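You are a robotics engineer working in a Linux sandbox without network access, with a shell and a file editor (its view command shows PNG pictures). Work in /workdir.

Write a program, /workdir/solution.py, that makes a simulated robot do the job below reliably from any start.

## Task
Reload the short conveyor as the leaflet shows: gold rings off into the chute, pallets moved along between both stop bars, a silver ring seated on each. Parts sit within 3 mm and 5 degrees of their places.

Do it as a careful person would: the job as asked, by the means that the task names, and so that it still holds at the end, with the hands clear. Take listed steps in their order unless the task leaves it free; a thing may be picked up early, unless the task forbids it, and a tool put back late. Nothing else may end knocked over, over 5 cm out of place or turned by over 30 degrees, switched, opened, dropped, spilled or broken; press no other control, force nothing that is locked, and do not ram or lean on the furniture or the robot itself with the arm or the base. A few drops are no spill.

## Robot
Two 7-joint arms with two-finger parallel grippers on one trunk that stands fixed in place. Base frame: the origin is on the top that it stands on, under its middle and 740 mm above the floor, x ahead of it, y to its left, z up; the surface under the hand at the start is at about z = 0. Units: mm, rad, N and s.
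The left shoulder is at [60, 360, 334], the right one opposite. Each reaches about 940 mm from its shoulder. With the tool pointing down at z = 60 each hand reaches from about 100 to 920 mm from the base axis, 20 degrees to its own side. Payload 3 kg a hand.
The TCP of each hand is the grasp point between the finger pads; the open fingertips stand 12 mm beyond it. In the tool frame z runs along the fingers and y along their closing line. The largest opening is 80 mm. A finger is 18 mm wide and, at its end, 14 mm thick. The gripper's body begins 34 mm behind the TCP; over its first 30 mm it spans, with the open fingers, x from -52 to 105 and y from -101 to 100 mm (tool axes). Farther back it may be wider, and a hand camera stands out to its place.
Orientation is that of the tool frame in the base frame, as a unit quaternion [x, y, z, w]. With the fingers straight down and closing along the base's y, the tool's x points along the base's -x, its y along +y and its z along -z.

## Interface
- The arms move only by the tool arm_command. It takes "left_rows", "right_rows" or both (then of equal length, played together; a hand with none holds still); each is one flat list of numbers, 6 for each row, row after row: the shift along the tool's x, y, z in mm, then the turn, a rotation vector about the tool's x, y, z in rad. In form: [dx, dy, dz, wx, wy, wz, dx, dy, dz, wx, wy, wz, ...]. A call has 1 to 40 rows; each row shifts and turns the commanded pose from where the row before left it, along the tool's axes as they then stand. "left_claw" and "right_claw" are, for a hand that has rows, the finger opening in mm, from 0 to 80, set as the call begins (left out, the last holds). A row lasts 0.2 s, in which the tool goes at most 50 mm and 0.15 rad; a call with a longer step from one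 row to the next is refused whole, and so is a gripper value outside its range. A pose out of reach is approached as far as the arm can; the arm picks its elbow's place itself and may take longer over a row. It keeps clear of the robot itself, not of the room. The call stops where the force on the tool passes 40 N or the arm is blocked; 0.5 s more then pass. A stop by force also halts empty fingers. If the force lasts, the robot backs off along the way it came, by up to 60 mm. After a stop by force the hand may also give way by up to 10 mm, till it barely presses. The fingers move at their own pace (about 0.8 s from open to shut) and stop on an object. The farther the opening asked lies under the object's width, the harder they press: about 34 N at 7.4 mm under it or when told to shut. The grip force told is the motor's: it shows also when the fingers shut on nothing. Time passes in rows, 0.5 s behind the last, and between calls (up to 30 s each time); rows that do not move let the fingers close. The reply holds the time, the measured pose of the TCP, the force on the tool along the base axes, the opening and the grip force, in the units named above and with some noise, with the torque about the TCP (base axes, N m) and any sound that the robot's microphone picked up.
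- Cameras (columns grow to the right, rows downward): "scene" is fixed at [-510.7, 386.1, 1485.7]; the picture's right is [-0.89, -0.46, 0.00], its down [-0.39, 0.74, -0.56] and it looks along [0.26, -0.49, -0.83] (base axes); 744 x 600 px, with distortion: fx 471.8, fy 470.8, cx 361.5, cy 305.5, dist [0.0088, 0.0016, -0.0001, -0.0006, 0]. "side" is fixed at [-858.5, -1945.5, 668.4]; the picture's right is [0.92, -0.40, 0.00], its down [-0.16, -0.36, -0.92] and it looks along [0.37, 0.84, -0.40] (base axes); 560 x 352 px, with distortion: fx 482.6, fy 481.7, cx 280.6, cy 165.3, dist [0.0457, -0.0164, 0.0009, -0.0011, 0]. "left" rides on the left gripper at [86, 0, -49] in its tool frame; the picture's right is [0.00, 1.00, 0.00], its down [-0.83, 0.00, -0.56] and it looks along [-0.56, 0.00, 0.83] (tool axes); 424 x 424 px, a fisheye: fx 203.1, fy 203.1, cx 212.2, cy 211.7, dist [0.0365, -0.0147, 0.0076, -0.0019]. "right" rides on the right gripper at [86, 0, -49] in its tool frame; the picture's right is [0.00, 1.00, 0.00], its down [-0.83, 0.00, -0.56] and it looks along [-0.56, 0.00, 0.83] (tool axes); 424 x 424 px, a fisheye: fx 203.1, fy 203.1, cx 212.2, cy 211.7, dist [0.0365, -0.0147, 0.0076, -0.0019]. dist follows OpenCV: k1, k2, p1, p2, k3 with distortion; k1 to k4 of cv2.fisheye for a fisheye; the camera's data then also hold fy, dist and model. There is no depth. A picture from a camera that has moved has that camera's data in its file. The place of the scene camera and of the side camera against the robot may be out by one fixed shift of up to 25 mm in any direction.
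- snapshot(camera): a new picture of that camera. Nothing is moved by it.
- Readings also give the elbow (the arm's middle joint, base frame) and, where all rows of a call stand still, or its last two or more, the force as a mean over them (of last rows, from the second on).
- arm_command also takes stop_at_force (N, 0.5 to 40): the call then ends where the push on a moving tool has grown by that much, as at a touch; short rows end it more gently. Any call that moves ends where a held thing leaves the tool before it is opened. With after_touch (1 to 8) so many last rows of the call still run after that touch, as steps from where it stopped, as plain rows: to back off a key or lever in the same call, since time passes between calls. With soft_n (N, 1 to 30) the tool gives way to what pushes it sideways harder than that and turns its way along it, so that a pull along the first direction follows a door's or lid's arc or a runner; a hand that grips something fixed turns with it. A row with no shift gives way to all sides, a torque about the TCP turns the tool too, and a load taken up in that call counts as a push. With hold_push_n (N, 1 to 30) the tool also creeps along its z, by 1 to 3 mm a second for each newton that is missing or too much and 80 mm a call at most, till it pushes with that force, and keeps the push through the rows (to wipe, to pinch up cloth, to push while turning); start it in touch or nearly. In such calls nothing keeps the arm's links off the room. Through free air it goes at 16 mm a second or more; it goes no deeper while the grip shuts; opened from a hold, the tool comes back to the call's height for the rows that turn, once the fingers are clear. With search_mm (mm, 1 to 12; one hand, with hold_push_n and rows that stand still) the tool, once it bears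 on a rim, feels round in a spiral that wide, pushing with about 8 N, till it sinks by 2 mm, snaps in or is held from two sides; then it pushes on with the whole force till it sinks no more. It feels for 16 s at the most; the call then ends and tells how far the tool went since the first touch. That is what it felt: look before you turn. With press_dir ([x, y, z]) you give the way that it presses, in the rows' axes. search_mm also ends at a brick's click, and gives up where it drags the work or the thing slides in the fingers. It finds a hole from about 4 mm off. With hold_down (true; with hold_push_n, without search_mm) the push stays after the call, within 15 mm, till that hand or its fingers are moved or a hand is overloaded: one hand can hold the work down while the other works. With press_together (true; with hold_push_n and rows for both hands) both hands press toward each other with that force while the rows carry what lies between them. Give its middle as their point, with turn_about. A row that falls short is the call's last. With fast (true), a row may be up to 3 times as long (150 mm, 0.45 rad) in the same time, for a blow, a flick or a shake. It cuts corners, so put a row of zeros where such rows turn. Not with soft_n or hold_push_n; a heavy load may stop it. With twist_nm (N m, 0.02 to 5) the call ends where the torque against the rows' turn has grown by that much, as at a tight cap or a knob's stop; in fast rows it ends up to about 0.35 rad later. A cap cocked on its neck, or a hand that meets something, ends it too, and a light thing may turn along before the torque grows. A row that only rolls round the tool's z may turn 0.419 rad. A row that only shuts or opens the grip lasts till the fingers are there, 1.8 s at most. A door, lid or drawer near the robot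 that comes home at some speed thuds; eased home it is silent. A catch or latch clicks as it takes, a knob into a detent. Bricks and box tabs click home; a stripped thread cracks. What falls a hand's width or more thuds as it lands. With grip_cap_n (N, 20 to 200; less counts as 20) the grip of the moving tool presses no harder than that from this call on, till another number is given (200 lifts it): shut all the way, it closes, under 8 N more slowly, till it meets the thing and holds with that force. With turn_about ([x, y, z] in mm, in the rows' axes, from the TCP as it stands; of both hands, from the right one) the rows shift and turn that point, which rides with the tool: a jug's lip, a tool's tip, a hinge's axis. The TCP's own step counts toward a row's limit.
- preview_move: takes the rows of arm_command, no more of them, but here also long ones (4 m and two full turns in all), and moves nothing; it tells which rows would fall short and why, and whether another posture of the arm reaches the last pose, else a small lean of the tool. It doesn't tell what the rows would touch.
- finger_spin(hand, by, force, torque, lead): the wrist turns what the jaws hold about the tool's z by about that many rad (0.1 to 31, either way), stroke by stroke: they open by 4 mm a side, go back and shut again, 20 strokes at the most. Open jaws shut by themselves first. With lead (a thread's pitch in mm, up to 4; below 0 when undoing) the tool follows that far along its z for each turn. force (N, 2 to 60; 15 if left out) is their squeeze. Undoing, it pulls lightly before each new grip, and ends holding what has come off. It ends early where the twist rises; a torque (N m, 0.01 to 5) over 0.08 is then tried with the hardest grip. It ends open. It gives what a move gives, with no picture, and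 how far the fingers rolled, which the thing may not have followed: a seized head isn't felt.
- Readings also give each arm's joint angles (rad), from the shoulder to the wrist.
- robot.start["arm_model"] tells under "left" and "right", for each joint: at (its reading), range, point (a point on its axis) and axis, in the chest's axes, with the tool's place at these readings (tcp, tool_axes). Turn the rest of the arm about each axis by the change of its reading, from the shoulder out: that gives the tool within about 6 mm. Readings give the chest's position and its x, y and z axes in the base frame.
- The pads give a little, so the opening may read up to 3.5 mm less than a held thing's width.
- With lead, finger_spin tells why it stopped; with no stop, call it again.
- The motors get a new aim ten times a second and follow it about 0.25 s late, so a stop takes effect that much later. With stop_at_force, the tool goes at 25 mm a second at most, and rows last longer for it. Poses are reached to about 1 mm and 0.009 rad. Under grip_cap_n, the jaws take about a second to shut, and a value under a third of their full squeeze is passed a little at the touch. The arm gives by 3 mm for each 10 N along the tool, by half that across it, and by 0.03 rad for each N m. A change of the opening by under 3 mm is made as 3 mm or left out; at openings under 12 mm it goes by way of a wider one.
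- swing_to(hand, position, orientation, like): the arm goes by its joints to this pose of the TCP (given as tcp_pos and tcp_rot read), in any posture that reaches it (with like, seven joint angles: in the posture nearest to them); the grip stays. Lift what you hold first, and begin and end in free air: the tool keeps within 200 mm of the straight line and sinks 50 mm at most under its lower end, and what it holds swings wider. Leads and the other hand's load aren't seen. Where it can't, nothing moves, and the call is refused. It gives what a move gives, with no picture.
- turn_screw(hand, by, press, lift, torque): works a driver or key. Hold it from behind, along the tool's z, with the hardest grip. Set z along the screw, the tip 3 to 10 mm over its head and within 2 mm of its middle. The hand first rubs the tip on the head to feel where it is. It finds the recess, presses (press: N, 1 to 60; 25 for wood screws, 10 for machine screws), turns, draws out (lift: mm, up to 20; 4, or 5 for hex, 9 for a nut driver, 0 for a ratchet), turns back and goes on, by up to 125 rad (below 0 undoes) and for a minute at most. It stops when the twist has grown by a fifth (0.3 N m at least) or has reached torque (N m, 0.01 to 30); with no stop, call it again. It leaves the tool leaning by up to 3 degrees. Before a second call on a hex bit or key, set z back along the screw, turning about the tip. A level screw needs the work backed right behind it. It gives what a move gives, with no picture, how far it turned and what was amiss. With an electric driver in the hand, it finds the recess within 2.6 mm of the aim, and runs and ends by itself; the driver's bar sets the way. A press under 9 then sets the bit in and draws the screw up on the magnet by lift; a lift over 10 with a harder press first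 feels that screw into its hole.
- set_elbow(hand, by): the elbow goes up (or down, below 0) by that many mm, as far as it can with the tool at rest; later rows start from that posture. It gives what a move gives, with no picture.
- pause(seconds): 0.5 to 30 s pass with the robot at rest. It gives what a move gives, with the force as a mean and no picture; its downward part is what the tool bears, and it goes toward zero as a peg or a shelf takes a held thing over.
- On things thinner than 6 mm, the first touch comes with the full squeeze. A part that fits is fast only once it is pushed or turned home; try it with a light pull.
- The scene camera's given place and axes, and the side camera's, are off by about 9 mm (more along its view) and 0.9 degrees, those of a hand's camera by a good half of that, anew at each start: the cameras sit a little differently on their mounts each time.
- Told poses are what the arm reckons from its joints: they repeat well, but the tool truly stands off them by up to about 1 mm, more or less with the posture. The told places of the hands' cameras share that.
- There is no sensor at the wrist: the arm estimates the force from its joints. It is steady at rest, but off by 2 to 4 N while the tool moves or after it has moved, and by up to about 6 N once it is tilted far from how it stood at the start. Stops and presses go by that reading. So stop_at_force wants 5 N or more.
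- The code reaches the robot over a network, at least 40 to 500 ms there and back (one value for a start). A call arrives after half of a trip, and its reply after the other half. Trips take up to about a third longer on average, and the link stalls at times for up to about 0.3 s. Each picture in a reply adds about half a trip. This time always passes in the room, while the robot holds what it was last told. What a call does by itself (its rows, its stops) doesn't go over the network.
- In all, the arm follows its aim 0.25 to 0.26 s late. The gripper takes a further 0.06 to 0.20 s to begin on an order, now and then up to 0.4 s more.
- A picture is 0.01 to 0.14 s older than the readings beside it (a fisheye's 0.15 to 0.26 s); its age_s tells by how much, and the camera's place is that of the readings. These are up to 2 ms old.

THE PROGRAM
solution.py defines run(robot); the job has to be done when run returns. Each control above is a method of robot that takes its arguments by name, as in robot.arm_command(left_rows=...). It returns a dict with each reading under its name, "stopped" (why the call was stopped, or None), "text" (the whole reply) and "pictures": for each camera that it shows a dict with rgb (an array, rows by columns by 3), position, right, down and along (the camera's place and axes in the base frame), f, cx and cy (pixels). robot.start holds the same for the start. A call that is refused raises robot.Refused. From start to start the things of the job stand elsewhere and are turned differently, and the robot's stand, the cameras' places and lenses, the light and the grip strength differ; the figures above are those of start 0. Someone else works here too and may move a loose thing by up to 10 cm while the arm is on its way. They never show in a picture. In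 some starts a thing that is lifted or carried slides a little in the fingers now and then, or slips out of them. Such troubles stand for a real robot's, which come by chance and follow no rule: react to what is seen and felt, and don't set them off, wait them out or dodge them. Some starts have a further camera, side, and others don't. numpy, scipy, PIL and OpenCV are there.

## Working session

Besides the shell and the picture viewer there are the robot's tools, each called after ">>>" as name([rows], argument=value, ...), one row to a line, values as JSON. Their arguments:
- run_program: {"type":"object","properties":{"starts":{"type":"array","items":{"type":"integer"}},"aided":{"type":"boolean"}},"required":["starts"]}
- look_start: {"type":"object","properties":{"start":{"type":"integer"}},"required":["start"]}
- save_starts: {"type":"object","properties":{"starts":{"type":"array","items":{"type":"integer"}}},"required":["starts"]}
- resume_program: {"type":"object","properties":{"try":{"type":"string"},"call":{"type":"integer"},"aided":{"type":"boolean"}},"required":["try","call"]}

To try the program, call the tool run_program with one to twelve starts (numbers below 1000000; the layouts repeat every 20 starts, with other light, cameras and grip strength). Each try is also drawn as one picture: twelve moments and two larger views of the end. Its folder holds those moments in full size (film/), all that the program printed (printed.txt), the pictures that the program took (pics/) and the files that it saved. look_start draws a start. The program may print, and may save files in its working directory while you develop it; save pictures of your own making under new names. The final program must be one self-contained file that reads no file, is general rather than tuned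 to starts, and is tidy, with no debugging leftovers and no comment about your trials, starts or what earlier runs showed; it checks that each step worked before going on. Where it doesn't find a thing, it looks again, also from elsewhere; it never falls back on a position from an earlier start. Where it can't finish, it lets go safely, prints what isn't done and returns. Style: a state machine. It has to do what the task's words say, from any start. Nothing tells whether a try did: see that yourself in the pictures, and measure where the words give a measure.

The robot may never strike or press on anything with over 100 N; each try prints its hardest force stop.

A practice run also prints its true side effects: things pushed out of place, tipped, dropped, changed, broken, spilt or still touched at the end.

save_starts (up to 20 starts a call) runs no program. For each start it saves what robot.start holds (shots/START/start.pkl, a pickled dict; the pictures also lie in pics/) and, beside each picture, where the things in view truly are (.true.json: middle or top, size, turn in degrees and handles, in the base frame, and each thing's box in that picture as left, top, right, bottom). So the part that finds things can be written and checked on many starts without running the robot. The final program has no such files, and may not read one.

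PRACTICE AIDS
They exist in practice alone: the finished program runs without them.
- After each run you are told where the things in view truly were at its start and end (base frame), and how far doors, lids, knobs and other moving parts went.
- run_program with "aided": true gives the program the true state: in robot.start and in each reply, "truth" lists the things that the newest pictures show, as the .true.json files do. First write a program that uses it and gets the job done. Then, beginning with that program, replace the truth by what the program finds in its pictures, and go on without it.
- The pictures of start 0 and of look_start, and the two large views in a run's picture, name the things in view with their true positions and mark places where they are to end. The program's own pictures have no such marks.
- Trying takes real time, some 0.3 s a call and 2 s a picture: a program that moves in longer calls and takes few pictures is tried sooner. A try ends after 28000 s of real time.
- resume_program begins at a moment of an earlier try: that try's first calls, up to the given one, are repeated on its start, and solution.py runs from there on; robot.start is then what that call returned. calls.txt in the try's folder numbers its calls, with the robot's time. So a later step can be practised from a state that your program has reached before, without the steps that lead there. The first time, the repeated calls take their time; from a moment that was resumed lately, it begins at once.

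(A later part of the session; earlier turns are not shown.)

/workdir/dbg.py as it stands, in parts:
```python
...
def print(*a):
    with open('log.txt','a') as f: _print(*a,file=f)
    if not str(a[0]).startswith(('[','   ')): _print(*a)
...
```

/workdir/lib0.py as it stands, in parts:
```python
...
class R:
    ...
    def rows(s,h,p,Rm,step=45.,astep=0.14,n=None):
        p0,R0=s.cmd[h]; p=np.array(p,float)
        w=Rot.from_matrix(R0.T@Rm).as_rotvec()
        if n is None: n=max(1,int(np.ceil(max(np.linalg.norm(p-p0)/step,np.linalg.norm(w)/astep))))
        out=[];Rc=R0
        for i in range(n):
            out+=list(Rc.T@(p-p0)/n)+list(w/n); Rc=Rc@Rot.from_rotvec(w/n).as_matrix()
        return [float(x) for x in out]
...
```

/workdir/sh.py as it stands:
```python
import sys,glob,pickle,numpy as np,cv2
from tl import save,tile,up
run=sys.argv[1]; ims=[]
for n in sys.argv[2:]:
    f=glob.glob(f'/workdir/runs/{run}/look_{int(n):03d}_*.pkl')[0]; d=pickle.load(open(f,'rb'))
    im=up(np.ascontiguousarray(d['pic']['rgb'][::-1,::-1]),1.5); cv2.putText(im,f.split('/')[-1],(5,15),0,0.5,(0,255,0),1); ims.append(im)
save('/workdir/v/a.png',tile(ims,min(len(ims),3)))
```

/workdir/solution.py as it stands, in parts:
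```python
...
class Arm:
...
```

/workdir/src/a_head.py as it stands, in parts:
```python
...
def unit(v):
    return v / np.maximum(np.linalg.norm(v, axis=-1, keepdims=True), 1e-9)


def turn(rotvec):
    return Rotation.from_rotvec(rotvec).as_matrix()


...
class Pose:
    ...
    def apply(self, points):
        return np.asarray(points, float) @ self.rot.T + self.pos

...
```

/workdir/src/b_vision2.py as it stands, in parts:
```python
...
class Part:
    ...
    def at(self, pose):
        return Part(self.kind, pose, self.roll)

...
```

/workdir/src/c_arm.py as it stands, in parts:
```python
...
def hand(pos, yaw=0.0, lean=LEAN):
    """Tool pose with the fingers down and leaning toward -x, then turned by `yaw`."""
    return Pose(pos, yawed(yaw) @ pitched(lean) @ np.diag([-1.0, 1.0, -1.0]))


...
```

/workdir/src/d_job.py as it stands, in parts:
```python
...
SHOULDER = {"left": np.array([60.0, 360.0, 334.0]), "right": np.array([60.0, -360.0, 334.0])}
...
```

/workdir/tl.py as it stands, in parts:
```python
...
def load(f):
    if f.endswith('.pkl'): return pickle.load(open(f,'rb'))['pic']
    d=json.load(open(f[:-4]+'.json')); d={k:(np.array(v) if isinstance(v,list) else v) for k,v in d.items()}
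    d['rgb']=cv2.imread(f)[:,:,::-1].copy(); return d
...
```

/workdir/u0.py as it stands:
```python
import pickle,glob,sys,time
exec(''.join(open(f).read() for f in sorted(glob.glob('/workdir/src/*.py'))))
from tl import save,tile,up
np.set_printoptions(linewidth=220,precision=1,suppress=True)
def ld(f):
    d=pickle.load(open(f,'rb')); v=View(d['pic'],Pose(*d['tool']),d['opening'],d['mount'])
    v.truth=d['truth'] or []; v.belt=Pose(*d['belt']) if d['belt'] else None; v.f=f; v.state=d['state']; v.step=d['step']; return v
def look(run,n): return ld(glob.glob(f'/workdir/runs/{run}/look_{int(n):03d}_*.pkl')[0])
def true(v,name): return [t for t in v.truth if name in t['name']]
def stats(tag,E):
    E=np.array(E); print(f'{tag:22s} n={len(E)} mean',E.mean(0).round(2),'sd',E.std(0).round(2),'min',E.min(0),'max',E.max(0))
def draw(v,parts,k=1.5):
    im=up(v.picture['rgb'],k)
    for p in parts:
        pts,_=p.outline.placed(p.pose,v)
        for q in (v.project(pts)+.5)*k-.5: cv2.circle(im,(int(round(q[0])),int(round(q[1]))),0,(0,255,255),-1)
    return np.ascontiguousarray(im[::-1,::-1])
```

```bash
cd /workdir && for s in 7 10; do echo == $s; cat runs/014_start$s/log.txt | cut -c1-170 | head -60; done
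```

```text
== 7
[0] survey 0 -> CALIBRATE L1 
[11] calibrate 0 -> FIND_CHUTE L14 left [-1.7 -3.5 -4. ] [307.1  11.3  -0.2] -0.06 right [ 3.4 -2.6  3.7] [307.1   9.6  -0.5] -0.06
[59] find_chute 0 -> CHECK L15 [306.4  10.6  -0.2] -0.05
[64] check 0 -> FIND L16 
[70] find 0 -> GRASP L20 red [160.1  58.1  42.3] tilt 0 yaw -0 roll 0 ERR [-0.7 -0.5 -0.2] tt 0
[82] grasp 0 -> CARRY L21 red [160.1  58.   42.1] tilt 0 yaw -0 roll 0 ERR [-0.8 -0.6 -0.4] tt 0 tcp-top [ 0.2 -0.1 -2.1] w 15.7
      DROP leg 1 u 0.75 at [ 46.    6.9 145.4]
red stop bar into its holes: the part slipped out
[98] recover 0 -> CHECK L21 
[100] check 0 -> FIND L22 
[103] find 0 -> GRASP L26 red [52.5 -5.9 75.6] tilt 0 yaw 1 roll 90 ERR [ -0.4   5.6 -10.9] tt 90
[115] grasp 0 -> CARRY L27 red [52.5 -6.  75.7] tilt 0 yaw 1 roll 90 ERR [ -0.4   5.5 -10.7] tt 90 tcp-top [ 0.  -0.   2.1] w 23.8
[127] carry 0 -> SEAT L27 
      held moved [ 0.   0.  -0.6] tilt 0.1 over goal [ 0.1  0.3 34. ] ERR [ -1.    5.9 -11.4] tt 90 w 23.8
      feel 8 left [0.8 0.6 1. ] F [2.3, 0.9, 2.7] stop
[130] seat 0 -> CHECK L28 
[141] check 0 -> FIND L29 
[144] find 0 -> GRASP L33 red [   1.2 -119.4   75.2] tilt 0 yaw 0 roll 90 ERR [ -0.9   6.2 -11.3] tt 90
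[155] grasp 0 -> TURN_UP L33 red [   1.2 -119.4   75.2] tilt 0 yaw 0 roll 90 ERR [ -0.9   6.2 -11.3] tt 90 tcp-top [ 37.3 -69.8  59.5] w 79.5
      held moved [0.  0.  0.1] tilt 90.1 over goal [42.5 -7.3 76.3] ERR [ -6.6  -5.7 -18.2] tt 90 w 23.8
      feel 6 left [0.4 0.1 3. ] F [3.2, -2.5, 0.3] stop
[155] turn_up 0 -> RECOVER L36 red [  29.4 -117.6  118.8] tilt 90 yaw -94 roll 0 ERR [ 8.3 38.  22.3] tt 180
[193] recover 0 -> CHECK L36 
[194] check 0 -> FIND L37 
[198] find 0 -> GRASP L41 red [  20.9 -156.2   83.7] tilt 0 yaw 49 roll 180 ERR [ -0.2  -0.6 -12.8] tt 180
[210] grasp 0 -> CARRY L42 red [  20.6 -156.3   83.9] tilt 0 yaw 49 roll 180 ERR [ -0.5  -0.8 -12.6] tt 180 tcp-top [-0.1  0.1 -2.9] w 15.7
[221] carry 0 -> SEAT L42 
      held moved [ 0.   0.  -0.7] tilt 0.3 over goal [ 0.6  0.2 33.4] ERR [ -0.5  -0.2 -13.1] tt 180 w 15.7
      feel 8 left [0.7 0.4 1.2] F [1.7, -1.0, 0.9] stop
[225] seat 0 -> CHECK L43 
[233] check 0 -> FIND L44 
[236] find 0 -> GRASP L48 red [   0.8 -120.    83.4] tilt 0 yaw -0 roll 180 ERR [ -0.2  -0.4 -13. ] tt 180
[249] grasp 0 -> TURN_UP L48 red [   0.8 -120.    83.4] tilt 0 yaw -0 roll 180 ERR [ -0.2  -0.4 -13. ] tt 180 tcp-top [ 50.5 -69.8  51.8] w 80.0
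      held moved [ 0.  0. -1.] tilt 89.3 over goal [30.7  0.8 66.4] ERR [ -4.4   0.4 -20.1] tt 91 w 15.7
      feel 6 left [ 0.6 -1.   1.6] F [3.8, -1.1, 1.4] 
[249] turn_up 0 -> CARRY L51 red [  40.6 -128.   118. ] tilt 90 yaw -4 roll 90 ERR [  4.5  -7.5 -18.4] tt 90
[296] carry 0 -> SEAT L51 
      held moved [ 0.   0.  -0.6] tilt 0.2 over goal [-0.4 -0.1 33. ] ERR [ -0.4  -6.5 -11.4] tt 90 w 23.8
      feel 8 left [ 0.5 -0.4  1.6] F [3.3, 0.3, 0.6] stop
[296] seat 0 -> CHECK L52 
[305] check 0 -> FIND L53 
[308] find 0 -> GRASP L57 red [   0.  -120.    75.4] tilt 0 yaw 0 roll 90 ERR [ -0.   -6.4 -11.1] tt 90
[319] grasp 0 -> TURN_UP L57 red [   0.  -120.    75.4] tilt 0 yaw 0 roll 90 ERR [ -0.   -6.4 -11.1] tt 90 tcp-top [ 38.1 -69.   60.1] w 80.0
      held moved [0.  0.  0.3] tilt 89.8 over goal [35.2  0.5 77.1] ERR [ -6.9  -5.9 -18.4] tt 90 w 23.8
      feel 6 left [-0.5 -0.3  2.7] F [2.8, 0.7, 0.1] stop
[319] turn_up 0 -> RECOVER L60 red [  -0.3 -120.1   75. ] tilt 0 yaw 0 roll 90 ERR [-52.3 -24.5 -61.5] tt 90
[349] recover 0 -> CHECK L60 
[349] check 0 -> FIND L61 
[354] find 0 -> GRASP L68 red [  2.7 -63.6  75.1] tilt 0 yaw -40 roll 90 ERR [ -4.3  -5.  -11.3] tt 90
[376] grasp 0 -> CARRY L69 red [  2.7 -63.6  75. ] tilt 0 yaw -40 roll 90 ERR [ -4.3  -5.  -11.5] tt 90 tcp-top [-0.1 -0.   1.9] w 23.8
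[387] carry 0 -> SEAT L69 
      held moved [ 0.   0.  -0.1] tilt 0.2 over goal [-0.4  0.  33.9] ERR [ -0.4  -6.4 -11.6] tt 90 w 23.8
[391] seat 0 -> CHECK L70 
[399] check 0 -> FIND L71 
[402] find 0 -> GRASP L75 red [   0.4 -120.1   75.1] tilt 0 yaw 1 roll 90 ERR [ -0.7  -6.5 -11.3] tt 90
[413] grasp 0 -> TURN_UP L75 red [   0.4 -120.1   75.1] tilt 0 yaw 1 roll 90 ERR [ -0.7  -6.5 -11.3] tt 90 tcp-top [ 38.4 -69.7  60.1] w 79.5
      held moved [0. 0. 0.] tilt 90.0 over goal [35.6  1.1 76.2] ERR [ -6.4  -6.3 -18.3] tt 91 w 23.8
      feel 6 left [ 0.3 -0.2  3. ] F [1.7, 0.9, 1.8] stop
[413] turn_up 0 -> RECOVER L78 red [  43.2 -132.6  118.4] tilt 90 yaw -4 roll 0 ERR [ 16.1 -21.1  21.9] tt 180
[451] recover 0 -> CHECK L78 
== 10
[0] survey 0 -> CALIBRATE L1 
[12] calibrate 0 -> FIND_CHUTE L14 left [ 1.  -1.  -2.5] [307.5  62.1  -0.4] -0.03 right [-5.8 -2.6  7.7] [306.8  60.4  -0.2] -0.03
[61] find_chute 0 -> CHECK L15 [306.6  61.6  -0.4] -0.02
[66] check 0 -> FIND L16 
[73] find 0 -> GRASP L20 red [160.1  57.9  41.9] tilt 0 yaw -0 roll 0 ERR [-1.1  0.2 -0.3] tt 0
[86] grasp 0 -> CARRY L21 red [160.   57.9  41.9] tilt 0 yaw -0 roll 0 ERR [-1.1  0.2 -0.3] tt 0 tcp-top [-0.2 -0.1 -3.3] w 15.6
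      DROP leg 1 u 0.29 at [119.8  41.2 143.4]
red stop bar into its holes: the part slipped out
[106] recover 0 -> CHECK L21 
[107] check 0 -> FIND L22 
[111] find 0 -> GRASP L26 red [137.1  39.4  34.3] tilt 0 yaw 13 roll 90 ERR [-2.1  5.8 -9.9] tt 90
      feel 12 left [ 0.5 -0.3 20.9] F [1.2, 0.1, 0.7] stop
      feel 12 left [ 0.8  0.1 20.9] F [0.6, -0.5, 0.3] stop
[125] grasp 0 -> RECOVER L27 red [137.3  39.4  34.3] tilt 0 yaw 13 roll 90 ERR [-1.9  5.8 -9.9] tt 90 tcp-top [ 0.8  0.1 22.7] w 38.5
[136] recover 0 -> CHECK L27 
[138] check 0 -> FIND L28 
[142] find 0 -> GRASP L32 red [137.3  39.3  33.8] tilt 0 yaw 13 roll 90 ERR [ -1.9   5.7 -10.4] tt 90
[156] grasp 0 -> CARRY L33 red [137.2  39.3  34. ] tilt 0 yaw 13 roll 90 ERR [ -1.9   5.6 -10.2] tt 90 tcp-top [23.8  5.7  2.3] w 23.7
[168] carry 0 -> SEAT L33 
      held moved [ 0.   0.  -1.1] tilt 0.2 over goal [ 0.2  0.7 33.5] ERR [ -1.1   6.1 -10.7] tt 90 w 23.7
      feel 8 left [-0.1  0.2  0.9] F [-0.2, 1.2, 0.7] stop
[174] seat 0 -> CHECK L34 
[185] check 0 -> FIND L35 
[188] find 0 -> GRASP L39 red [  -0.1 -119.7   75.5] tilt 0 yaw 0 roll 90 ERR [ -0.3   5.7 -10.7] tt 90
[200] grasp 0 -> TURN_UP L39 red [  -0.1 -119.7   75.5] tilt 0 yaw 0 roll 90 ERR [ -0.3   5.7 -10.7] tt 90 tcp-top [ 38.7 -70.8  59.7] w 79.8
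      held moved [0.  0.  0.5] tilt 89.8 over goal [43.8 -6.9 76.5] ERR [ -5.5  -6.5 -18.7] tt 90 w 23.7
      feel 6 left [0.2 0.3 2.9] F [-0.2, -1.9, 4.4] stop
[200] turn_up 0 EXC Blocked the pose is out of reach tool [337.8 -60.  197.7] w 36.7 look 42
turn_up: the pose is out of reach
[233] recover 0 -> CHECK L42 
[233] check 0 EXC Blocked the pose is out of reach tool [ 342.6 -200.1  162.6] w 80.1 look 42
check: the pose is out of reach
[236] recover 0 -> CHECK L42 
[236] check 0 EXC Blocked the pose is out of reach tool [ 343.3 -201.7  162.2] w 80.1 look 42
check: the pose is out of reach
[236] recover 0 -> CHECK L42 
[236] check 0 EXC Blocked the pose is out of reach tool [ 342.5 -203.8  160.9] w 80.1 look 42
check: the pose is out of reach
[237] recover 0 -> CHECK L42 
[237] check 0 EXC Blocked the pose is out of reach tool [ 343.2 -205.8  161.2] w 80.1 look 42
check: the pose is out of reach
[238] recover 0 -> CHECK L42 
[238] check 0 EXC Blocked the pose is out of reach tool [ 343.7 -207.9  160. ] w 80.1 look 42
check: the pose is out of reach
[239] recover 0 -> CHECK L42 
[239] check 0 EXC Blocked the pose is out of reach tool [ 343.2 -210.   160. ] w 80.1 look 42
check: the pose is out of reach
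[240] recover 0 -> CHECK L42 
[240] check 0 EXC Blocked the pose is out of reach tool [ 343.2 -211.2  158.8] w 80.1 look 42
check: the pose is out of reach
[240] recover 0 -> CHECK L42 
[240] check 0 EXC Blocked the pose is out of reach tool [ 343.7 -213.   158.2] w 80.1 look 42
check: the pose is out of reach
[241] recover 0 -> CHECK L42 
[241] check 0 EXC Blocked the pose is out of reach tool [ 343.  -215.2  158.1] w 80.1 look 42
check: the pose is out of reach
[242] recover 0 -> CHECK L42 
[242] check 0 EXC Blocked the pose is out of reach tool [ 343.5 -217.   157.7] w 80.1 look 42
check: the pose is out of reach
[243] finish 0 EXC Blocked the pose is out of reach tool [ 343.5 -217.8  157.7] w 80.1 look 42
```

```bash
cd /workdir && python sh.py 014_start7 34 35 36 50 51 60; ls runs/014_start7 | grep -v look; grep -n "" runs/014_start7/calls.txt | sed -n '1,3p'; awk '$0 ~ /1[789][0-9]\.[0-9]/' runs/014_start7/calls.txt | cut -c1-200 | head -30
```

```text
calls.txt
film
film.png
log.txt
pics
printed.txt
solution.py
1:1 1.4 s arm_command
2:2 3.0 s arm_command
3:3 4.3 s arm_command
161 171.3 s arm_command
162 172.4 s pause
163 172.5 s snapshot
164 173.6 s arm_command
165 175.3 s arm_command
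166 176.5 s arm_command
167 177.9 s arm_command
168 181.7 s arm_command
169 182.5 s arm_command
170 183.6 s pause
171 183.8 s snapshot
172 184.6 s arm_command
173 185.4 s arm_command
174 189.7 s arm_command
175 190.5 s arm_command
176 191.4 s arm_command
177 192.8 s arm_command
178 194.0 s arm_command
179 197.0 s arm_command
180 198.1 s pause
181 198.2 s snapshot
182 198.4 s preview_move
```

View /workdir/v/a.png

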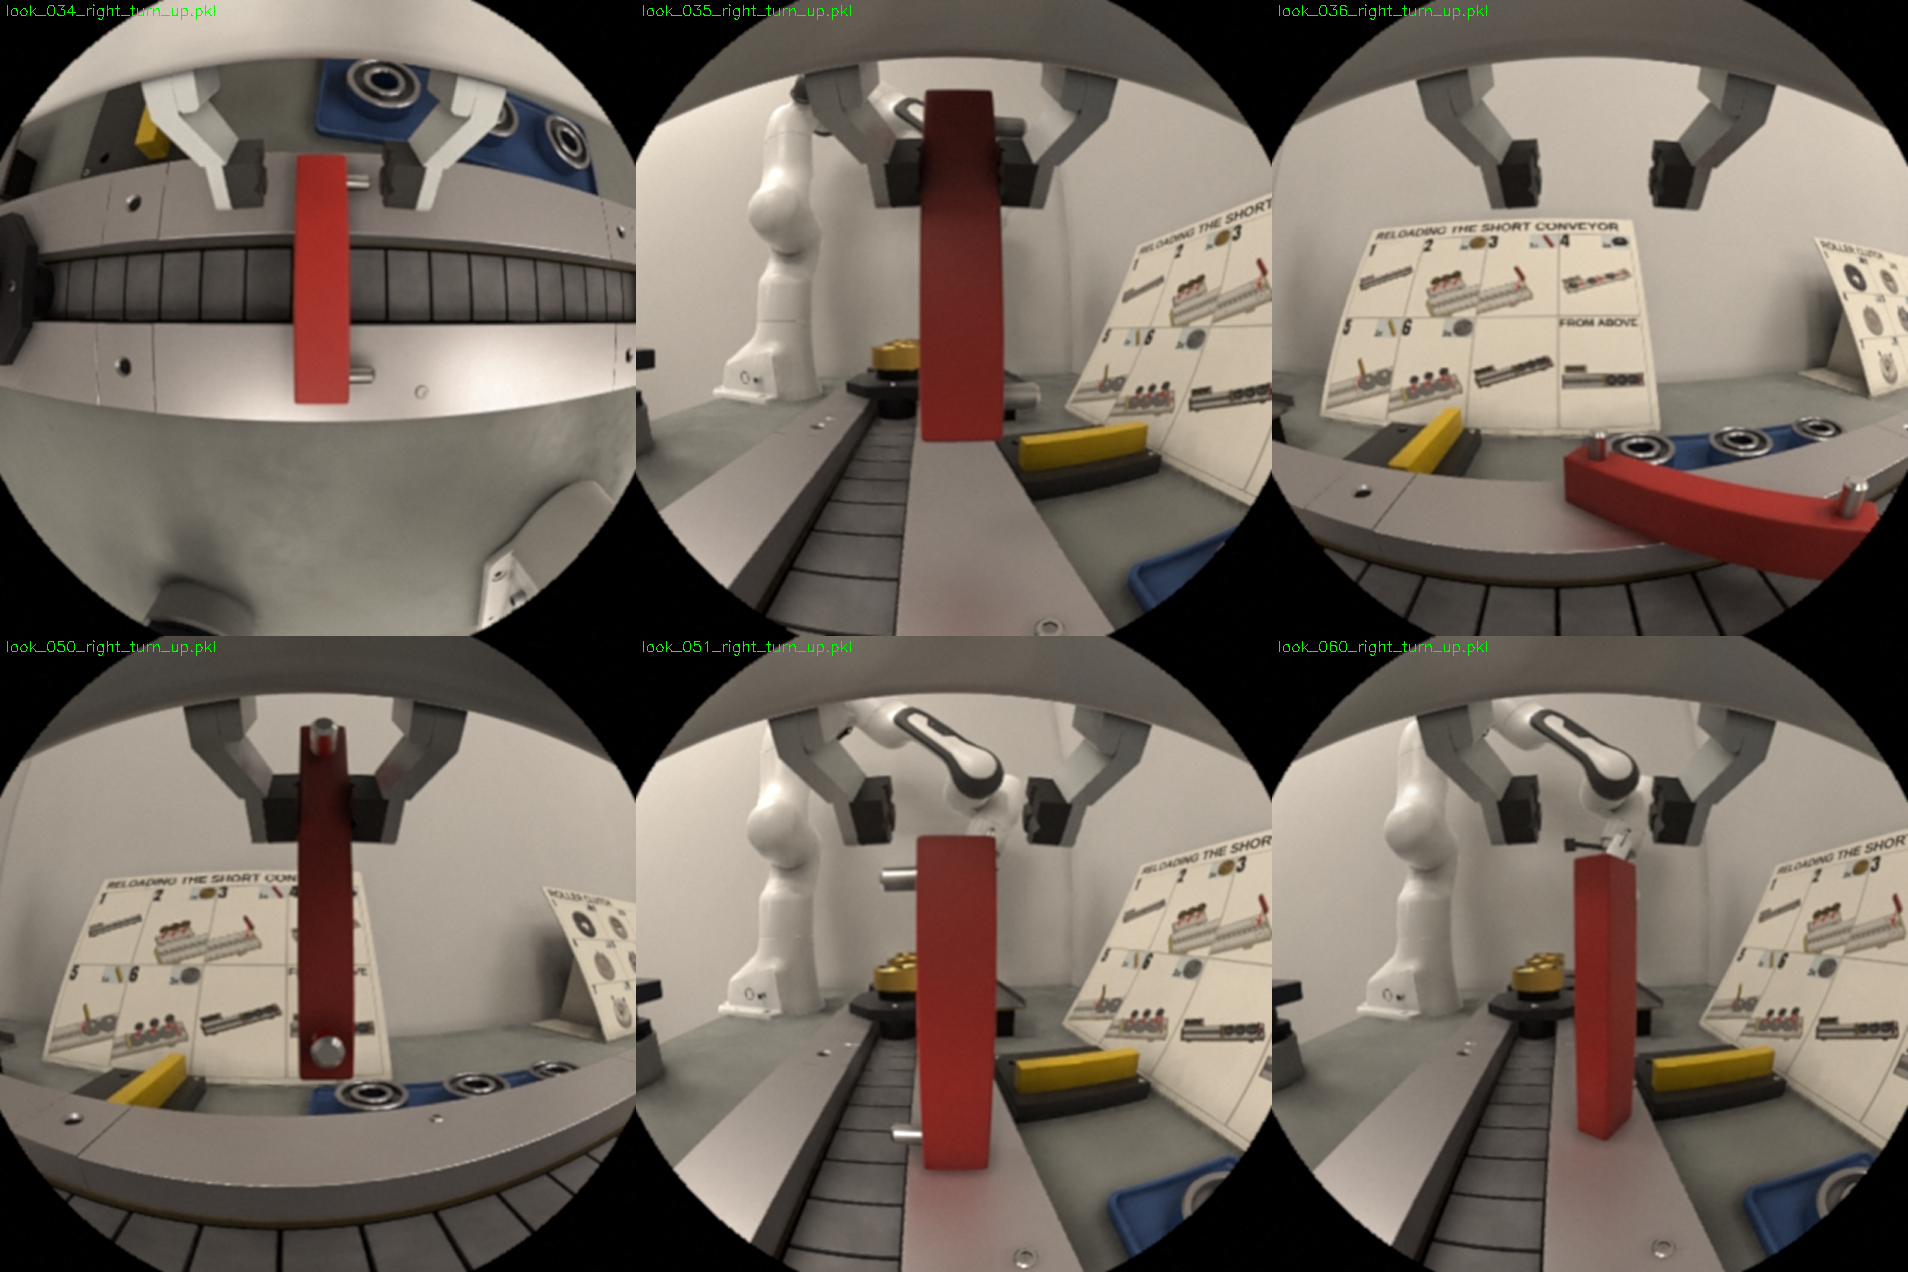

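```bash
cd /workdir && ls shots | head -3; python - <<'EOF'
import pickle,numpy as np
s=pickle.load(open('shots/0/start.pkl','rb'))
print([k for k in s])
m=s['arm_model']['right']
for k,v in m.items():
    if k=='joints':
        for j in v: print(j)
    else: print(k,v)
print(s['right_joint angles'] if 'right_joint angles' in s else '')
EOF
head -c 1500 runs/014_start10/printed.txt
```

```text
0
1
10
['stopped', 'text', 'time', 'left_tcp_pos', 'left_tcp_rot', 'left_force', 'left_wrist_torque', 'left_grip_width', 'left_finger_force', 'left_joint angles', 'left_elbow', 'right_tcp_pos', 'right_tcp_rot', 'right_force', 'right_wrist_torque', 'right_grip_width', 'right_finger_force', 'right_joint angles', 'right_elbow', 'chest position', 'chest axes', 'pictures', 'arm_model']
at [0.33824, 0.0658, 0.09146, 2.16543, -0.00768, 0.91071, 0.43371]
range [[-2.86234, 2.86234], [-1.72788, 1.72788], [-2.86234, 2.86234], [0.10472, 3.03687], [-2.86234, 2.86234], [-0.57596, 3.12414], [-3.64774, 2.07694]]
point [[60.0, -360.0, 0.0], [60.0, -360.0, 0.0], [79.6, -353.1, 315.4], [154.4, -318.8, 309.9], [475.8, -170.5, 139.6], [475.8, -170.5, 139.6], [555.6, -133.5, 32.6]]
axis [[0.0, 0.0, 1.0], [-0.3319, 0.9433, 0.0], [0.062, 0.0218, 0.9978], [-0.4164, 0.9092, 0.006], [0.7166, 0.3322, -0.6132], [-0.4206, 0.9072, -0.0001], [0.0, 0.0, -1.0]]
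slides [False, False, False, False, False, False, False]
tcp [555.6, -133.5, -67.4]
tool_axes [[-1.0, -0.0005, 0.0], [-0.0005, 1.0, 0.0], [0.0, 0.0, -1.0]]
[0.339, 0.066, 0.091, 2.166, -0.007, 0.911, 0.433]
red stop bar into its holes: the part slipped out
turn_up: the pose is out of reach
check: the pose is out of reach
check: the pose is out of reach
check: the pose is out of reach
check: the pose is out of reach
check: the pose is out of reach
check: the pose is out of reach
check: the pose is out of reach
check: the pose is out of reach
check: the pose is out of reach
check: the pose is out of reach
finish: the pose is out of reach
Not done: red stop bar into its holes
```

```bash
cd /workdir && cat > kin.py <<'EOF'
from u0 import *
S=pickle.load(open('shots/0/start.pkl','rb'))
class K:
    def __init__(s,side):
        m=S['arm_model'][side]; s.at=np.array(m['at']); s.rg=np.array(m['range']); s.P=np.array(m['point'])+[0,0,334]; s.A=unit(np.array(m['axis']))
        s.T=Pose(np.array(m['tcp'])+[0,0,334],np.array(m['tool_axes']).T); s.q=s.at.copy()
    def fk(s,q):
        M=Pose([0,0,0]); J=[]; 
        for p,a,d in zip(s.P,s.A,q-s.at):
            J.append((M.apply(p),M.rot@a)); R=turn(a*d); M=M@Pose(p-R@p,R)
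        T=M@s.T
        return T,np.array([np.r_[np.cross(a,T.pos-p)/300,a] for p,a in J]).T,[p for p,a in J]
    def go(s,goal):
        T=s.fk(s.q)[0]; w=Rotation.from_matrix(goal.rot@T.rot.T).as_rotvec(); n=int(max(np.linalg.norm(w)/0.04,np.linalg.norm(goal.pos-T.pos)/15))+1; Q=[]
        for k in range(1,n+1):
            G=Pose(T.pos+(goal.pos-T.pos)*k/n,turn(w*k/n)@T.rot)
            for _ in range(4):
                C,J,_p=s.fk(s.q); e=np.r_[(G.pos-C.pos)/300,Rotation.from_matrix(G.rot@C.rot.T).as_rotvec()]
                Ji=J.T@np.linalg.inv(J@J.T+1e-4*np.eye(6)); N=np.eye(7)-Ji@J
                s.q=s.q+Ji@e+0.05*N@(s.at-s.q)*1
            Q.append(s.q.copy())
        return np.array(Q)
    def run(s,poses):
        s.q=s.at.copy(); Q=np.vstack([s.go(p) for p in poses]); m=np.minimum(Q-s.rg[:,0],s.rg[:,1]-Q).min(0)
        return f'margin {m.min():5.2f} j{m.argmin()+1} q6min {np.abs(Q[:,5]).min():.2f} q5max {np.abs(Q[:,4]).max():.2f} q4max {Q[:,3].max():.2f}'
if __name__=='__main__':
    k=K('right'); sh=SHOULDER['right']
    for flat,by in ((55,-120),(55,-60),(55,130),(62,-120),(62,-60),(62,130)):
      for X,Y in ((258,10),(308,-40),(308,60),(258,-40)):
        out=[]
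        for side in (1,-1):
            mid=np.array([X+43,Y+by,143.]); o=np.degrees(np.arctan2(*(mid-sh)[1::-1]))
            P=[hand([X+40,Y+by,150]),hand([X+20,Y+by,80],0,flat),hand([X+20,Y+by,170],0,flat),hand(mid,o-45*side,flat-90),hand(mid+[0,0,60],o,0),hand(mid,o+45*side,flat-90),hand([X+20,Y+by,170],0,flat),hand([X+20,Y-345,85],0,flat)]
            out.append(k.run(P))
        print(flat,by,X,Y,out)
    for side,by in (('left',-120),('right',55)):
      k=K(side)
      for X,Y in ((258,10),(308,-40),(308,60),(258,-40)):
        P=[hand([X+46,Y+by,150]),hand([X+46,Y+by,80],0,-25),hand([X+46,Y+by,95],0,65),hand([X+46,Y+by,95],0,-25)]
        print(side,X,Y,k.run(P))
EOF
python kin.py
```

```text
55 -120 258 10 ['margin -0.05 j4 q6min 0.00 q5max 0.45 q4max 3.09', 'margin -0.05 j4 q6min 0.00 q5max 1.62 q4max 3.09']
55 -120 308 -40 ['margin -0.03 j4 q6min 0.00 q5max 0.49 q4max 3.07', 'margin -0.03 j4 q6min 0.00 q5max 1.61 q4max 3.07']
55 -120 308 60 ['margin -0.18 j7 q6min 0.23 q5max 1.56 q4max 2.80', 'margin -0.18 j7 q6min 0.20 q5max 1.56 q4max 2.81']
55 -120 258 -40 ['margin -0.15 j4 q6min 0.01 q5max 0.39 q4max 3.19', 'margin -0.15 j4 q6min 0.01 q5max 0.65 q4max 3.19']
55 -60 258 10 ['margin -0.21 j7 q6min 0.19 q5max 1.59 q4max 2.89', 'margin  0.08 j4 q6min 0.00 q5max 1.59 q4max 2.95']
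55 -60 308 -40 ['margin -0.21 j7 q6min 0.19 q5max 1.59 q4max 2.89', 'margin  0.08 j4 q6min 0.00 q5max 1.59 q4max 2.96']
55 -60 308 60 ['margin -0.12 j7 q6min 0.27 q5max 1.51 q4max 2.65', 'margin -0.12 j7 q6min 0.27 q5max 1.52 q4max 2.65']
55 -60 258 -40 ['margin -0.03 j4 q6min 0.00 q5max 0.46 q4max 3.07', 'margin -0.03 j4 q6min 0.00 q5max 1.62 q4max 3.07']
55 130 258 10 ['margin  0.05 j7 q6min 0.08 q5max 1.37 q4max 2.63', 'margin  0.04 j7 q6min 0.08 q5max 1.38 q4max 2.63']
55 130 308 -40 ['margin  0.01 j7 q6min 0.04 q5max 1.40 q4max 2.51', 'margin  0.01 j7 q6min 0.04 q5max 1.41 q4max 2.50']
55 130 308 60 ['margin  0.22 j7 q6min 0.17 q5max 1.16 q4max 2.45', 'margin  0.21 j7 q6min 0.17 q5max 1.19 q4max 2.45']
55 130 258 -40 ['margin -0.04 j7 q6min 0.01 q5max 1.45 q4max 2.64', 'margin -0.04 j7 q6min 0.00 q5max 1.46 q4max 2.64']
62 -120 258 10 ['margin -0.03 j4 q6min 0.01 q5max 0.46 q4max 3.06', 'margin -0.03 j4 q6min 0.01 q5max 1.40 q4max 3.06']
62 -120 308 -40 ['margin -0.01 j4 q6min 0.00 q5max 0.52 q4max 3.05', 'margin -0.01 j4 q6min 0.01 q5max 1.37 q4max 3.04']
62 -120 308 60 ['margin  0.08 j7 q6min 0.24 q5max 1.33 q4max 2.79', 'margin  0.08 j7 q6min 0.23 q5max 1.34 q4max 2.79']
62 -120 258 -40 ['margin -0.13 j4 q6min 0.00 q5max 0.39 q4max 3.17', 'margin -0.13 j4 q6min 0.00 q5max 0.54 q4max 3.17']
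62 -60 258 10 ['margin  0.08 j7 q6min 0.20 q5max 1.37 q4max 2.88', 'margin  0.12 j4 q6min 0.01 q5max 1.38 q4max 2.92']
62 -60 308 -40 ['margin  0.06 j7 q6min 0.21 q5max 1.36 q4max 2.88', 'margin  0.14 j4 q6min 0.04 q5max 1.37 q4max 2.90']
62 -60 308 60 ['margin  0.13 j7 q6min 0.28 q5max 1.27 q4max 2.64', 'margin  0.13 j7 q6min 0.28 q5max 1.27 q4max 2.64']
62 -60 258 -40 ['margin -0.01 j4 q6min 0.00 q5max 0.47 q4max 3.04', 'margin -0.00 j4 q6min 0.01 q5max 1.40 q4max 3.04']
62 130 258 10 ['margin  0.31 j7 q6min 0.16 q5max 1.09 q4max 2.55', 'margin  0.30 j7 q6min 0.16 q5max 1.11 q4max 2.55']
62 130 308 -40 ['margin  0.27 j7 q6min 0.13 q5max 1.12 q4max 2.48', 'margin  0.26 j7 q6min 0.13 q5max 1.14 q4max 2.48']
62 130 308 60 ['margin  0.49 j7 q6min 0.26 q5max 0.88 q4max 2.37', 'margin  0.48 j7 q6min 0.26 q5max 0.90 q4max 2.37']
62 130 258 -40 ['margin  0.21 j7 q6min 0.11 q5max 1.19 q4max 2.56', 'margin  0.21 j7 q6min 0.10 q5max 1.20 q4max 2.56']
left 258 10 margin  0.05 j7 q6min 0.40 q5max 0.98 q4max 2.44
left 308 -40 margin  0.30 j7 q6min 0.41 q5max 0.72 q4max 2.38
left 308 60 margin  0.07 j7 q6min 0.31 q5max 1.09 q4max 2.41
left 258 -40 margin  0.16 j7 q6min 0.45 q5max 0.81 q4max 2.42
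right 258 10 margin -0.04 j7 q6min 0.34 q5max 1.13 q4max 2.46
right 308 -40 margin -0.03 j7 q6min 0.27 q5max 1.27 q4max 2.52
right 308 60 margin  0.21 j7 q6min 0.37 q5max 0.87 q4max 2.26
right 258 -40 margin -0.15 j7 q6min 0.29 q5max 1.31 q4max 2.60
```

```bash
cd /workdir && cat > kin2.py <<'EOF'
from kin import *
def margin(k,poses):
    k.q=k.at.copy(); Q=np.vstack([k.go(p) for p in poses]); m=np.minimum(Q-k.rg[:,0],k.rg[:,1]-Q).min(0)
    return m.min(),m.argmin()+1,Q[:,5].min()
k=K('right'); sh=SHOULDER['right']; LAY=((258,10),(308,-40),(308,60),(258,-40),(258,60))
for flat,end in ((-15,75),(-22,68),(62,-28)):
  for by in (-120,-40,115):
    for bx in (43,-43):
      for h in (0,20):
        out=[]
        for X,Y in LAY:
          for side in (1,-1):
            mid=np.array([X+bx,Y+by,143.]); o=np.degrees(np.arctan2(*(mid-sh)[1::-1]))+h; off=22*np.sign(flat)
            P=[hand([X+40,Y+by,150]),hand([X+off,Y+by,80],0,flat),hand([X+off,Y+by,170],0,flat),hand(mid,o-45*side,end),hand(mid+[0,0,60],o+45*side,end),hand([X+off,Y+by,170],0,flat)]
            out.append(margin(k,P))
        print(flat,by,bx,h,'margin %.2f j%d'%min(out)[:2],'q6min %.2f'%min(o[2] for o in out))
for side,by in (('left',-120),('right',115)):
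      k=K(side); out=[]
      for X,Y in LAY:
        mid=np.array([X+46,Y+by,80.]); o=np.degrees(np.arctan2(*(mid-SHOULDER[side])[1::-1]))
        P=[hand([X+46,Y+by,150]),hand(mid,o,-22),hand(mid+[0,0,20],o,60),hand(mid,o,-24)]
        out.append(margin(k,P))
      print(side,out)
EOF
python kin2.py
```

```text
-15 -120 43 0 margin -0.20 j4 q6min -0.14
-15 -120 43 20 margin -0.20 j4 q6min -0.14
-15 -120 -43 0 margin -0.20 j4 q6min -0.14
-15 -120 -43 20 margin -0.20 j4 q6min -0.14
-15 -40 43 0 margin -0.06 j7 q6min 0.17
-15 -40 43 20 margin -0.06 j7 q6min 0.17
-15 -40 -43 0 margin -0.06 j7 q6min 0.17
-15 -40 -43 20 margin -0.06 j7 q6min 0.17
-15 115 43 0 margin -254.67 j4 q6min -32.93
-15 115 43 20 margin -71.62 j1 q6min -22.40
-15 115 -43 0 margin -142.98 j3 q6min -48.24
-15 115 -43 20 margin -111.25 j7 q6min -15.96
-22 -120 43 0 margin -0.29 j7 q6min -0.29
-22 -120 43 20 margin -0.29 j7 q6min -0.29
-22 -120 -43 0 margin -0.29 j7 q6min -0.29
-22 -120 -43 20 margin -0.29 j7 q6min -0.29
-22 -40 43 0 margin -0.32 j7 q6min 0.18
-22 -40 43 20 margin -0.32 j7 q6min 0.18
-22 -40 -43 0 margin -0.32 j7 q6min 0.18
-22 -40 -43 20 margin -0.32 j7 q6min 0.18
-22 115 43 0 margin -172.84 j4 q6min -87.36
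-22 115 43 20 margin -241.47 j4 q6min -6.62
-22 115 -43 0 margin -1.37 j4 q6min 0.35
-22 115 -43 20 margin -1.37 j4 q6min 0.35
62 -120 43 0 margin -1.24 j6 q6min -1.82
62 -120 43 20 margin -1.24 j6 q6min -1.82
62 -120 -43 0 margin -0.44 j4 q6min -0.22
62 -120 -43 20 margin -1.24 j6 q6min -1.82
62 -40 43 0 margin -1.22 j6 q6min -1.80
62 -40 43 20 margin -1.23 j6 q6min -1.80
62 -40 -43 0 margin -1.34 j6 q6min -1.91
62 -40 -43 20 margin -1.34 j6 q6min -1.91
62 115 43 0 margin 0.10 j1 q6min -0.12
62 115 43 20 margin 0.35 j4 q6min -0.12
62 115 -43 0 margin -0.23 j1 q6min -0.16
62 115 -43 20 margin 0.23 j4 q6min -0.15
left [(np.float64(0.37297325272835463), np.int64(6), np.float64(-0.2029867472716454)), (np.float64(-0.33268529459012613), np.int64(4), np.float64(-0.0752240020786794)), (np.float64(0.3425540712941622), np.int64(6), np.float64(-0.23340592870583782)), (np.float64(0.4573594831778771), np.int64(6), np.float64(-0.11860051682212293)), (np.float64(0.2942710256533702), np.int64(6), np.float64(-0.2816889743466298))]
right [(np.float64(0.39930137995861403), np.int64(6), np.float64(-0.17665862004138602)), (np.float64(0.36459182542814417), np.int64(6), np.float64(-0.21136817457185586)), (np.float64(0.06896429960821633), np.int64(4), np.float64(-0.04163387673722706)), (np.float64(0.31507783896189956), np.int64(6), np.float64(-0.26088216103810047)), (np.float64(0.3392546437526227), np.int64(2), np.float64(-0.08524039352351857))]
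```

```bash
cd /workdir && cat src/*.py > solution.py && cat >> solution.py <<'EOF'

def run(robot):
    R=dict(robot.start); LAY=((258,10),(308,-40),(308,60),(258,-40),(258,60))
    def ok(side,poses,show=False):
        arm=Arm(robot,side,R); rows=[]; s=arm.tool
        for g in poses:
            rows.append(np.r_[(g.pos-s.pos)@s.rot,Rotation.from_matrix(s.rot.T@g.rot).as_rotvec()]); s=g
        try: t=robot.preview_move(**{side+'_rows':np.ravel(rows).tolist()})['text']
        except robot.Refused as e: t='REF '+str(e)
        open('pv.txt','a').write(t+'\n')
        import re
        m=re.search(r'row (\d+)',t)
        return '.' if 'every row is in reach' in t else (m[1] if m else '?')
    sh=SHOULDER['right']; out=open('log.txt','w')
    for flat,end in ((-15,75),(-25,65),(62,-28),(55,-35)):
      for by in (-120,-60,115):
        for bx,h in ((43,0),(43,-20),(-43,0)):
            s=''
            for X,Y in LAY:
              for side in (1,-1):
                mid=np.array([X+bx,Y+by,143.]); o=np.degrees(np.arctan2(*(mid-sh)[1::-1]))+h; off=22*np.sign(flat)
                P=[hand([X+40,Y+by,150]),hand([X+off,Y+by,80],0,flat),hand([X+off,Y+by,170],0,flat),hand(mid,o-45*side,end),hand(mid+[0,0,60],o,20),hand(mid,o+45*side,end),hand([X+off,Y+by,170],0,flat)]
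                s+=ok('right',P)
              s+=' '
            print(flat,by,bx,h,s,file=out,flush=True)
    for side,by in (('left',-120),('right',115),('right',55)):
      for f in (1,0.5,0):
       for lo,hi in ((-22,60),(-32,70)):
        s=''
        for X,Y in LAY:
            mid=np.array([X+46,Y+by,80.]); o=f*np.degrees(np.arctan2(*(mid-SHOULDER[side])[1::-1]))
            s+=ok(side,[hand([X+46,Y+by,150]),hand(mid,o,lo),hand(mid+[0,0,20],o,hi),hand(mid,o,lo),hand(mid,o,hi),hand([X+46,Y+by,150])])
        print(side,by,f,lo,hi,s,file=out,flush=True)
EOF
```

```text
(no output)
```

>>> run_program(starts=[3], aided=true)

```text
start 3: the program ran to its end; ended at 22 s after 450 calls; force stops 0; side effects: none; picture: runs/015_start3/film.png
truly, at the start (base frame, mm): gold hub ring middle [308.0, 75.0, 98.0], turned 180.0 degrees; small pallet middle [308.0, 75.0, 71.0], turned -90.0 degrees; silver hub ring middle [420.0, -164.0, 15.0], turned -169.0 degrees; gold hub ring middle [308.0, 185.0, 98.0], turned 180.0 degrees; small pallet middle [308.0, 185.0, 71.0], turned -90.0 degrees; silver hub ring middle [438.0, -252.0, 15.0], turned -169.0 degrees; gold hub ring middle [308.0, 295.0, 98.0], turned 180.0 degrees; small pallet middle [308.0, 295.0, 71.0], turned -90.0 degrees; silver hub ring middle [455.0, -340.0, 15.0], turned -169.0 degrees; red stop bar middle [468.0, 18.0, 24.0], turned -90.0 degrees; yellow stop bar middle [468.0, -38.0, 24.0], turned -90.0 degrees; conveyor leaflet middle [642.0, -40.0, 133.0], turned -90.0 degrees; blank tray middle [438.0, -252.0, 6.0], turned -79.0 degrees; accordion spring middle [362.0, -519.0, 15.0], turned -90.0 degrees
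truly, at the end (base frame, mm): gold hub ring middle [308.0, 75.0, 98.0], turned 180.0 degrees; small pallet middle [308.0, 75.0, 71.0], turned -90.0 degrees; silver hub ring middle [420.0, -164.0, 15.0], turned -169.0 degrees; gold hub ring middle [308.0, 185.0, 98.0], turned 180.0 degrees; small pallet middle [308.0, 185.0, 71.0], turned -90.0 degrees; silver hub ring middle [438.0, -252.0, 15.0], turned -169.0 degrees; gold hub ring middle [308.0, 295.0, 98.0], turned 180.0 degrees; small pallet middle [308.0, 295.0, 71.0], turned -90.0 degrees; silver hub ring middle [455.0, -340.0, 15.0], turned -169.0 degrees; red stop bar middle [468.0, 18.0, 24.0], turned -90.0 degrees; yellow stop bar middle [468.0, -38.0, 24.0], turned -90.0 degrees; conveyor leaflet middle [642.0, -40.0, 133.0], turned -90.0 degrees; blank tray middle [438.0, -252.0, 6.0], turned -79.0 degrees; accordion spring middle [362.0, -519.0, 15.0], turned -90.0 degrees
```

```bash
cd /workdir && cat runs/015_start3/log.txt; grep -v "every row" runs/015_start3/pv.txt | cut -c1-330 | shuf -n 6 --random-source=solution.py
```

```text
-15 -120 43 0 .. .. .. 33 .. 
-15 -120 43 -20 .. .. .. 33 .. 
-15 -120 -43 0 .. .. .. 33 .. 
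-15 -60 43 0 .. .. .. .. .. 
-15 -60 43 -20 .. .. .. .. .. 
-15 -60 -43 0 .. .. .. .. .. 
-15 115 43 0 .. .. 44 .. 64 
-15 115 43 -20 .. .. 54 .. 64 
-15 115 -43 0 64 64 64 64 64 
-25 -120 43 0 .. 44 33 44 .. 
-25 -120 43 -20 .. 44 33 44 .. 
-25 -120 -43 0 .. 44 33 44 .. 
-25 -60 43 0 .. .. 6. .. 33 
-25 -60 43 -20 .. .. 6. .. 33 
-25 -60 -43 0 .. .. 6. .. 33 
-25 115 43 0 6. .. 46 .. 64 
-25 115 43 -20 .. .. 64 .. .. 
-25 115 -43 0 64 6. 64 64 64 
62 -120 43 0 .. .. .. .. .. 
62 -120 43 -20 .. .. .. .. .. 
62 -120 -43 0 44 44 .. 44 .. 
62 -60 43 0 .. .. .. .. .. 
62 -60 43 -20 .. .. .. .. .. 
62 -60 -43 0 .. .. .. 44 .. 
62 115 43 0 .. .. .. .. .. 
62 115 43 -20 .. .. .. .. .. 
62 115 -43 0 .. .. .. .. .. 
55 -120 43 0 .. .. .. .. .. 
55 -120 43 -20 .. .. .. 65 .. 
55 -120 -43 0 44 44 .. 44 .. 
55 -60 43 0 .. .. .. .. .. 
55 -60 43 -20 .. .. .. .. .. 
55 -60 -43 0 .. .. .. 44 .. 
55 115 43 0 .. .. .. .. .. 
55 115 43 -20 .. .. .. .. .. 
55 115 -43 0 .. .. .. .. .. 
left -120 1 -22 60 .3...
left -120 1 -32 70 .3.3.
left -120 0.5 -22 60 .....
left -120 0.5 -32 70 .3...
left -120 0 -22 60 .....
left -120 0 -32 70 .....
right 115 1 -22 60 ..3..
right 115 1 -32 70 ..3.3
right 115 0.5 -22 60 .....
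right 115 0.5 -32 70 ..3..
right 115 0 -22 60 .....
right 115 0 -32 70 .....
right 55 1 -22 60 .....
right 55 1 -32 70 .....
right 55 0.5 -22 60 .....
right 55 0.5 -32 70 .....
right 55 0 -22 60 .....
right 55 0 -32 70 .....
right hand would fall short: row 4, 5 (row 4: the arm would meet the other arm; short by 11.0 mm and 0.785 rad; another posture of the arm reaches the last pose)
right hand would fall short: row 5, 6, 7 (row 5: the arm would meet the other arm; short by 27.0 mm and 0.541 rad; another posture of the arm reaches the last pose)
right hand would fall short: row 4, 5 (row 4: the arm is stretched; short by 8.0 mm and 0.209 rad; another posture of the arm reaches the last pose)
right hand would fall short: row 4, 6 (row 4: joint 4 at its end (1 is at the shoulder); short by 3.0 mm and 0.07 rad; another posture of the arm reaches the last pose)
right hand would fall short: row 4, 5, 6, 7 (row 4: joint 5, 6 at its end (1 is at the shoulder); short by 55.0 mm and 1.484 rad; another posture of the arm reaches the last pose)
right hand would fall short: row 4, 5, 6, 7 (row 4: joint 5, 6 at its end (1 is at the shoulder); short by 56.0 mm and 1.449 rad; another posture of the arm reaches the last pose)
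```

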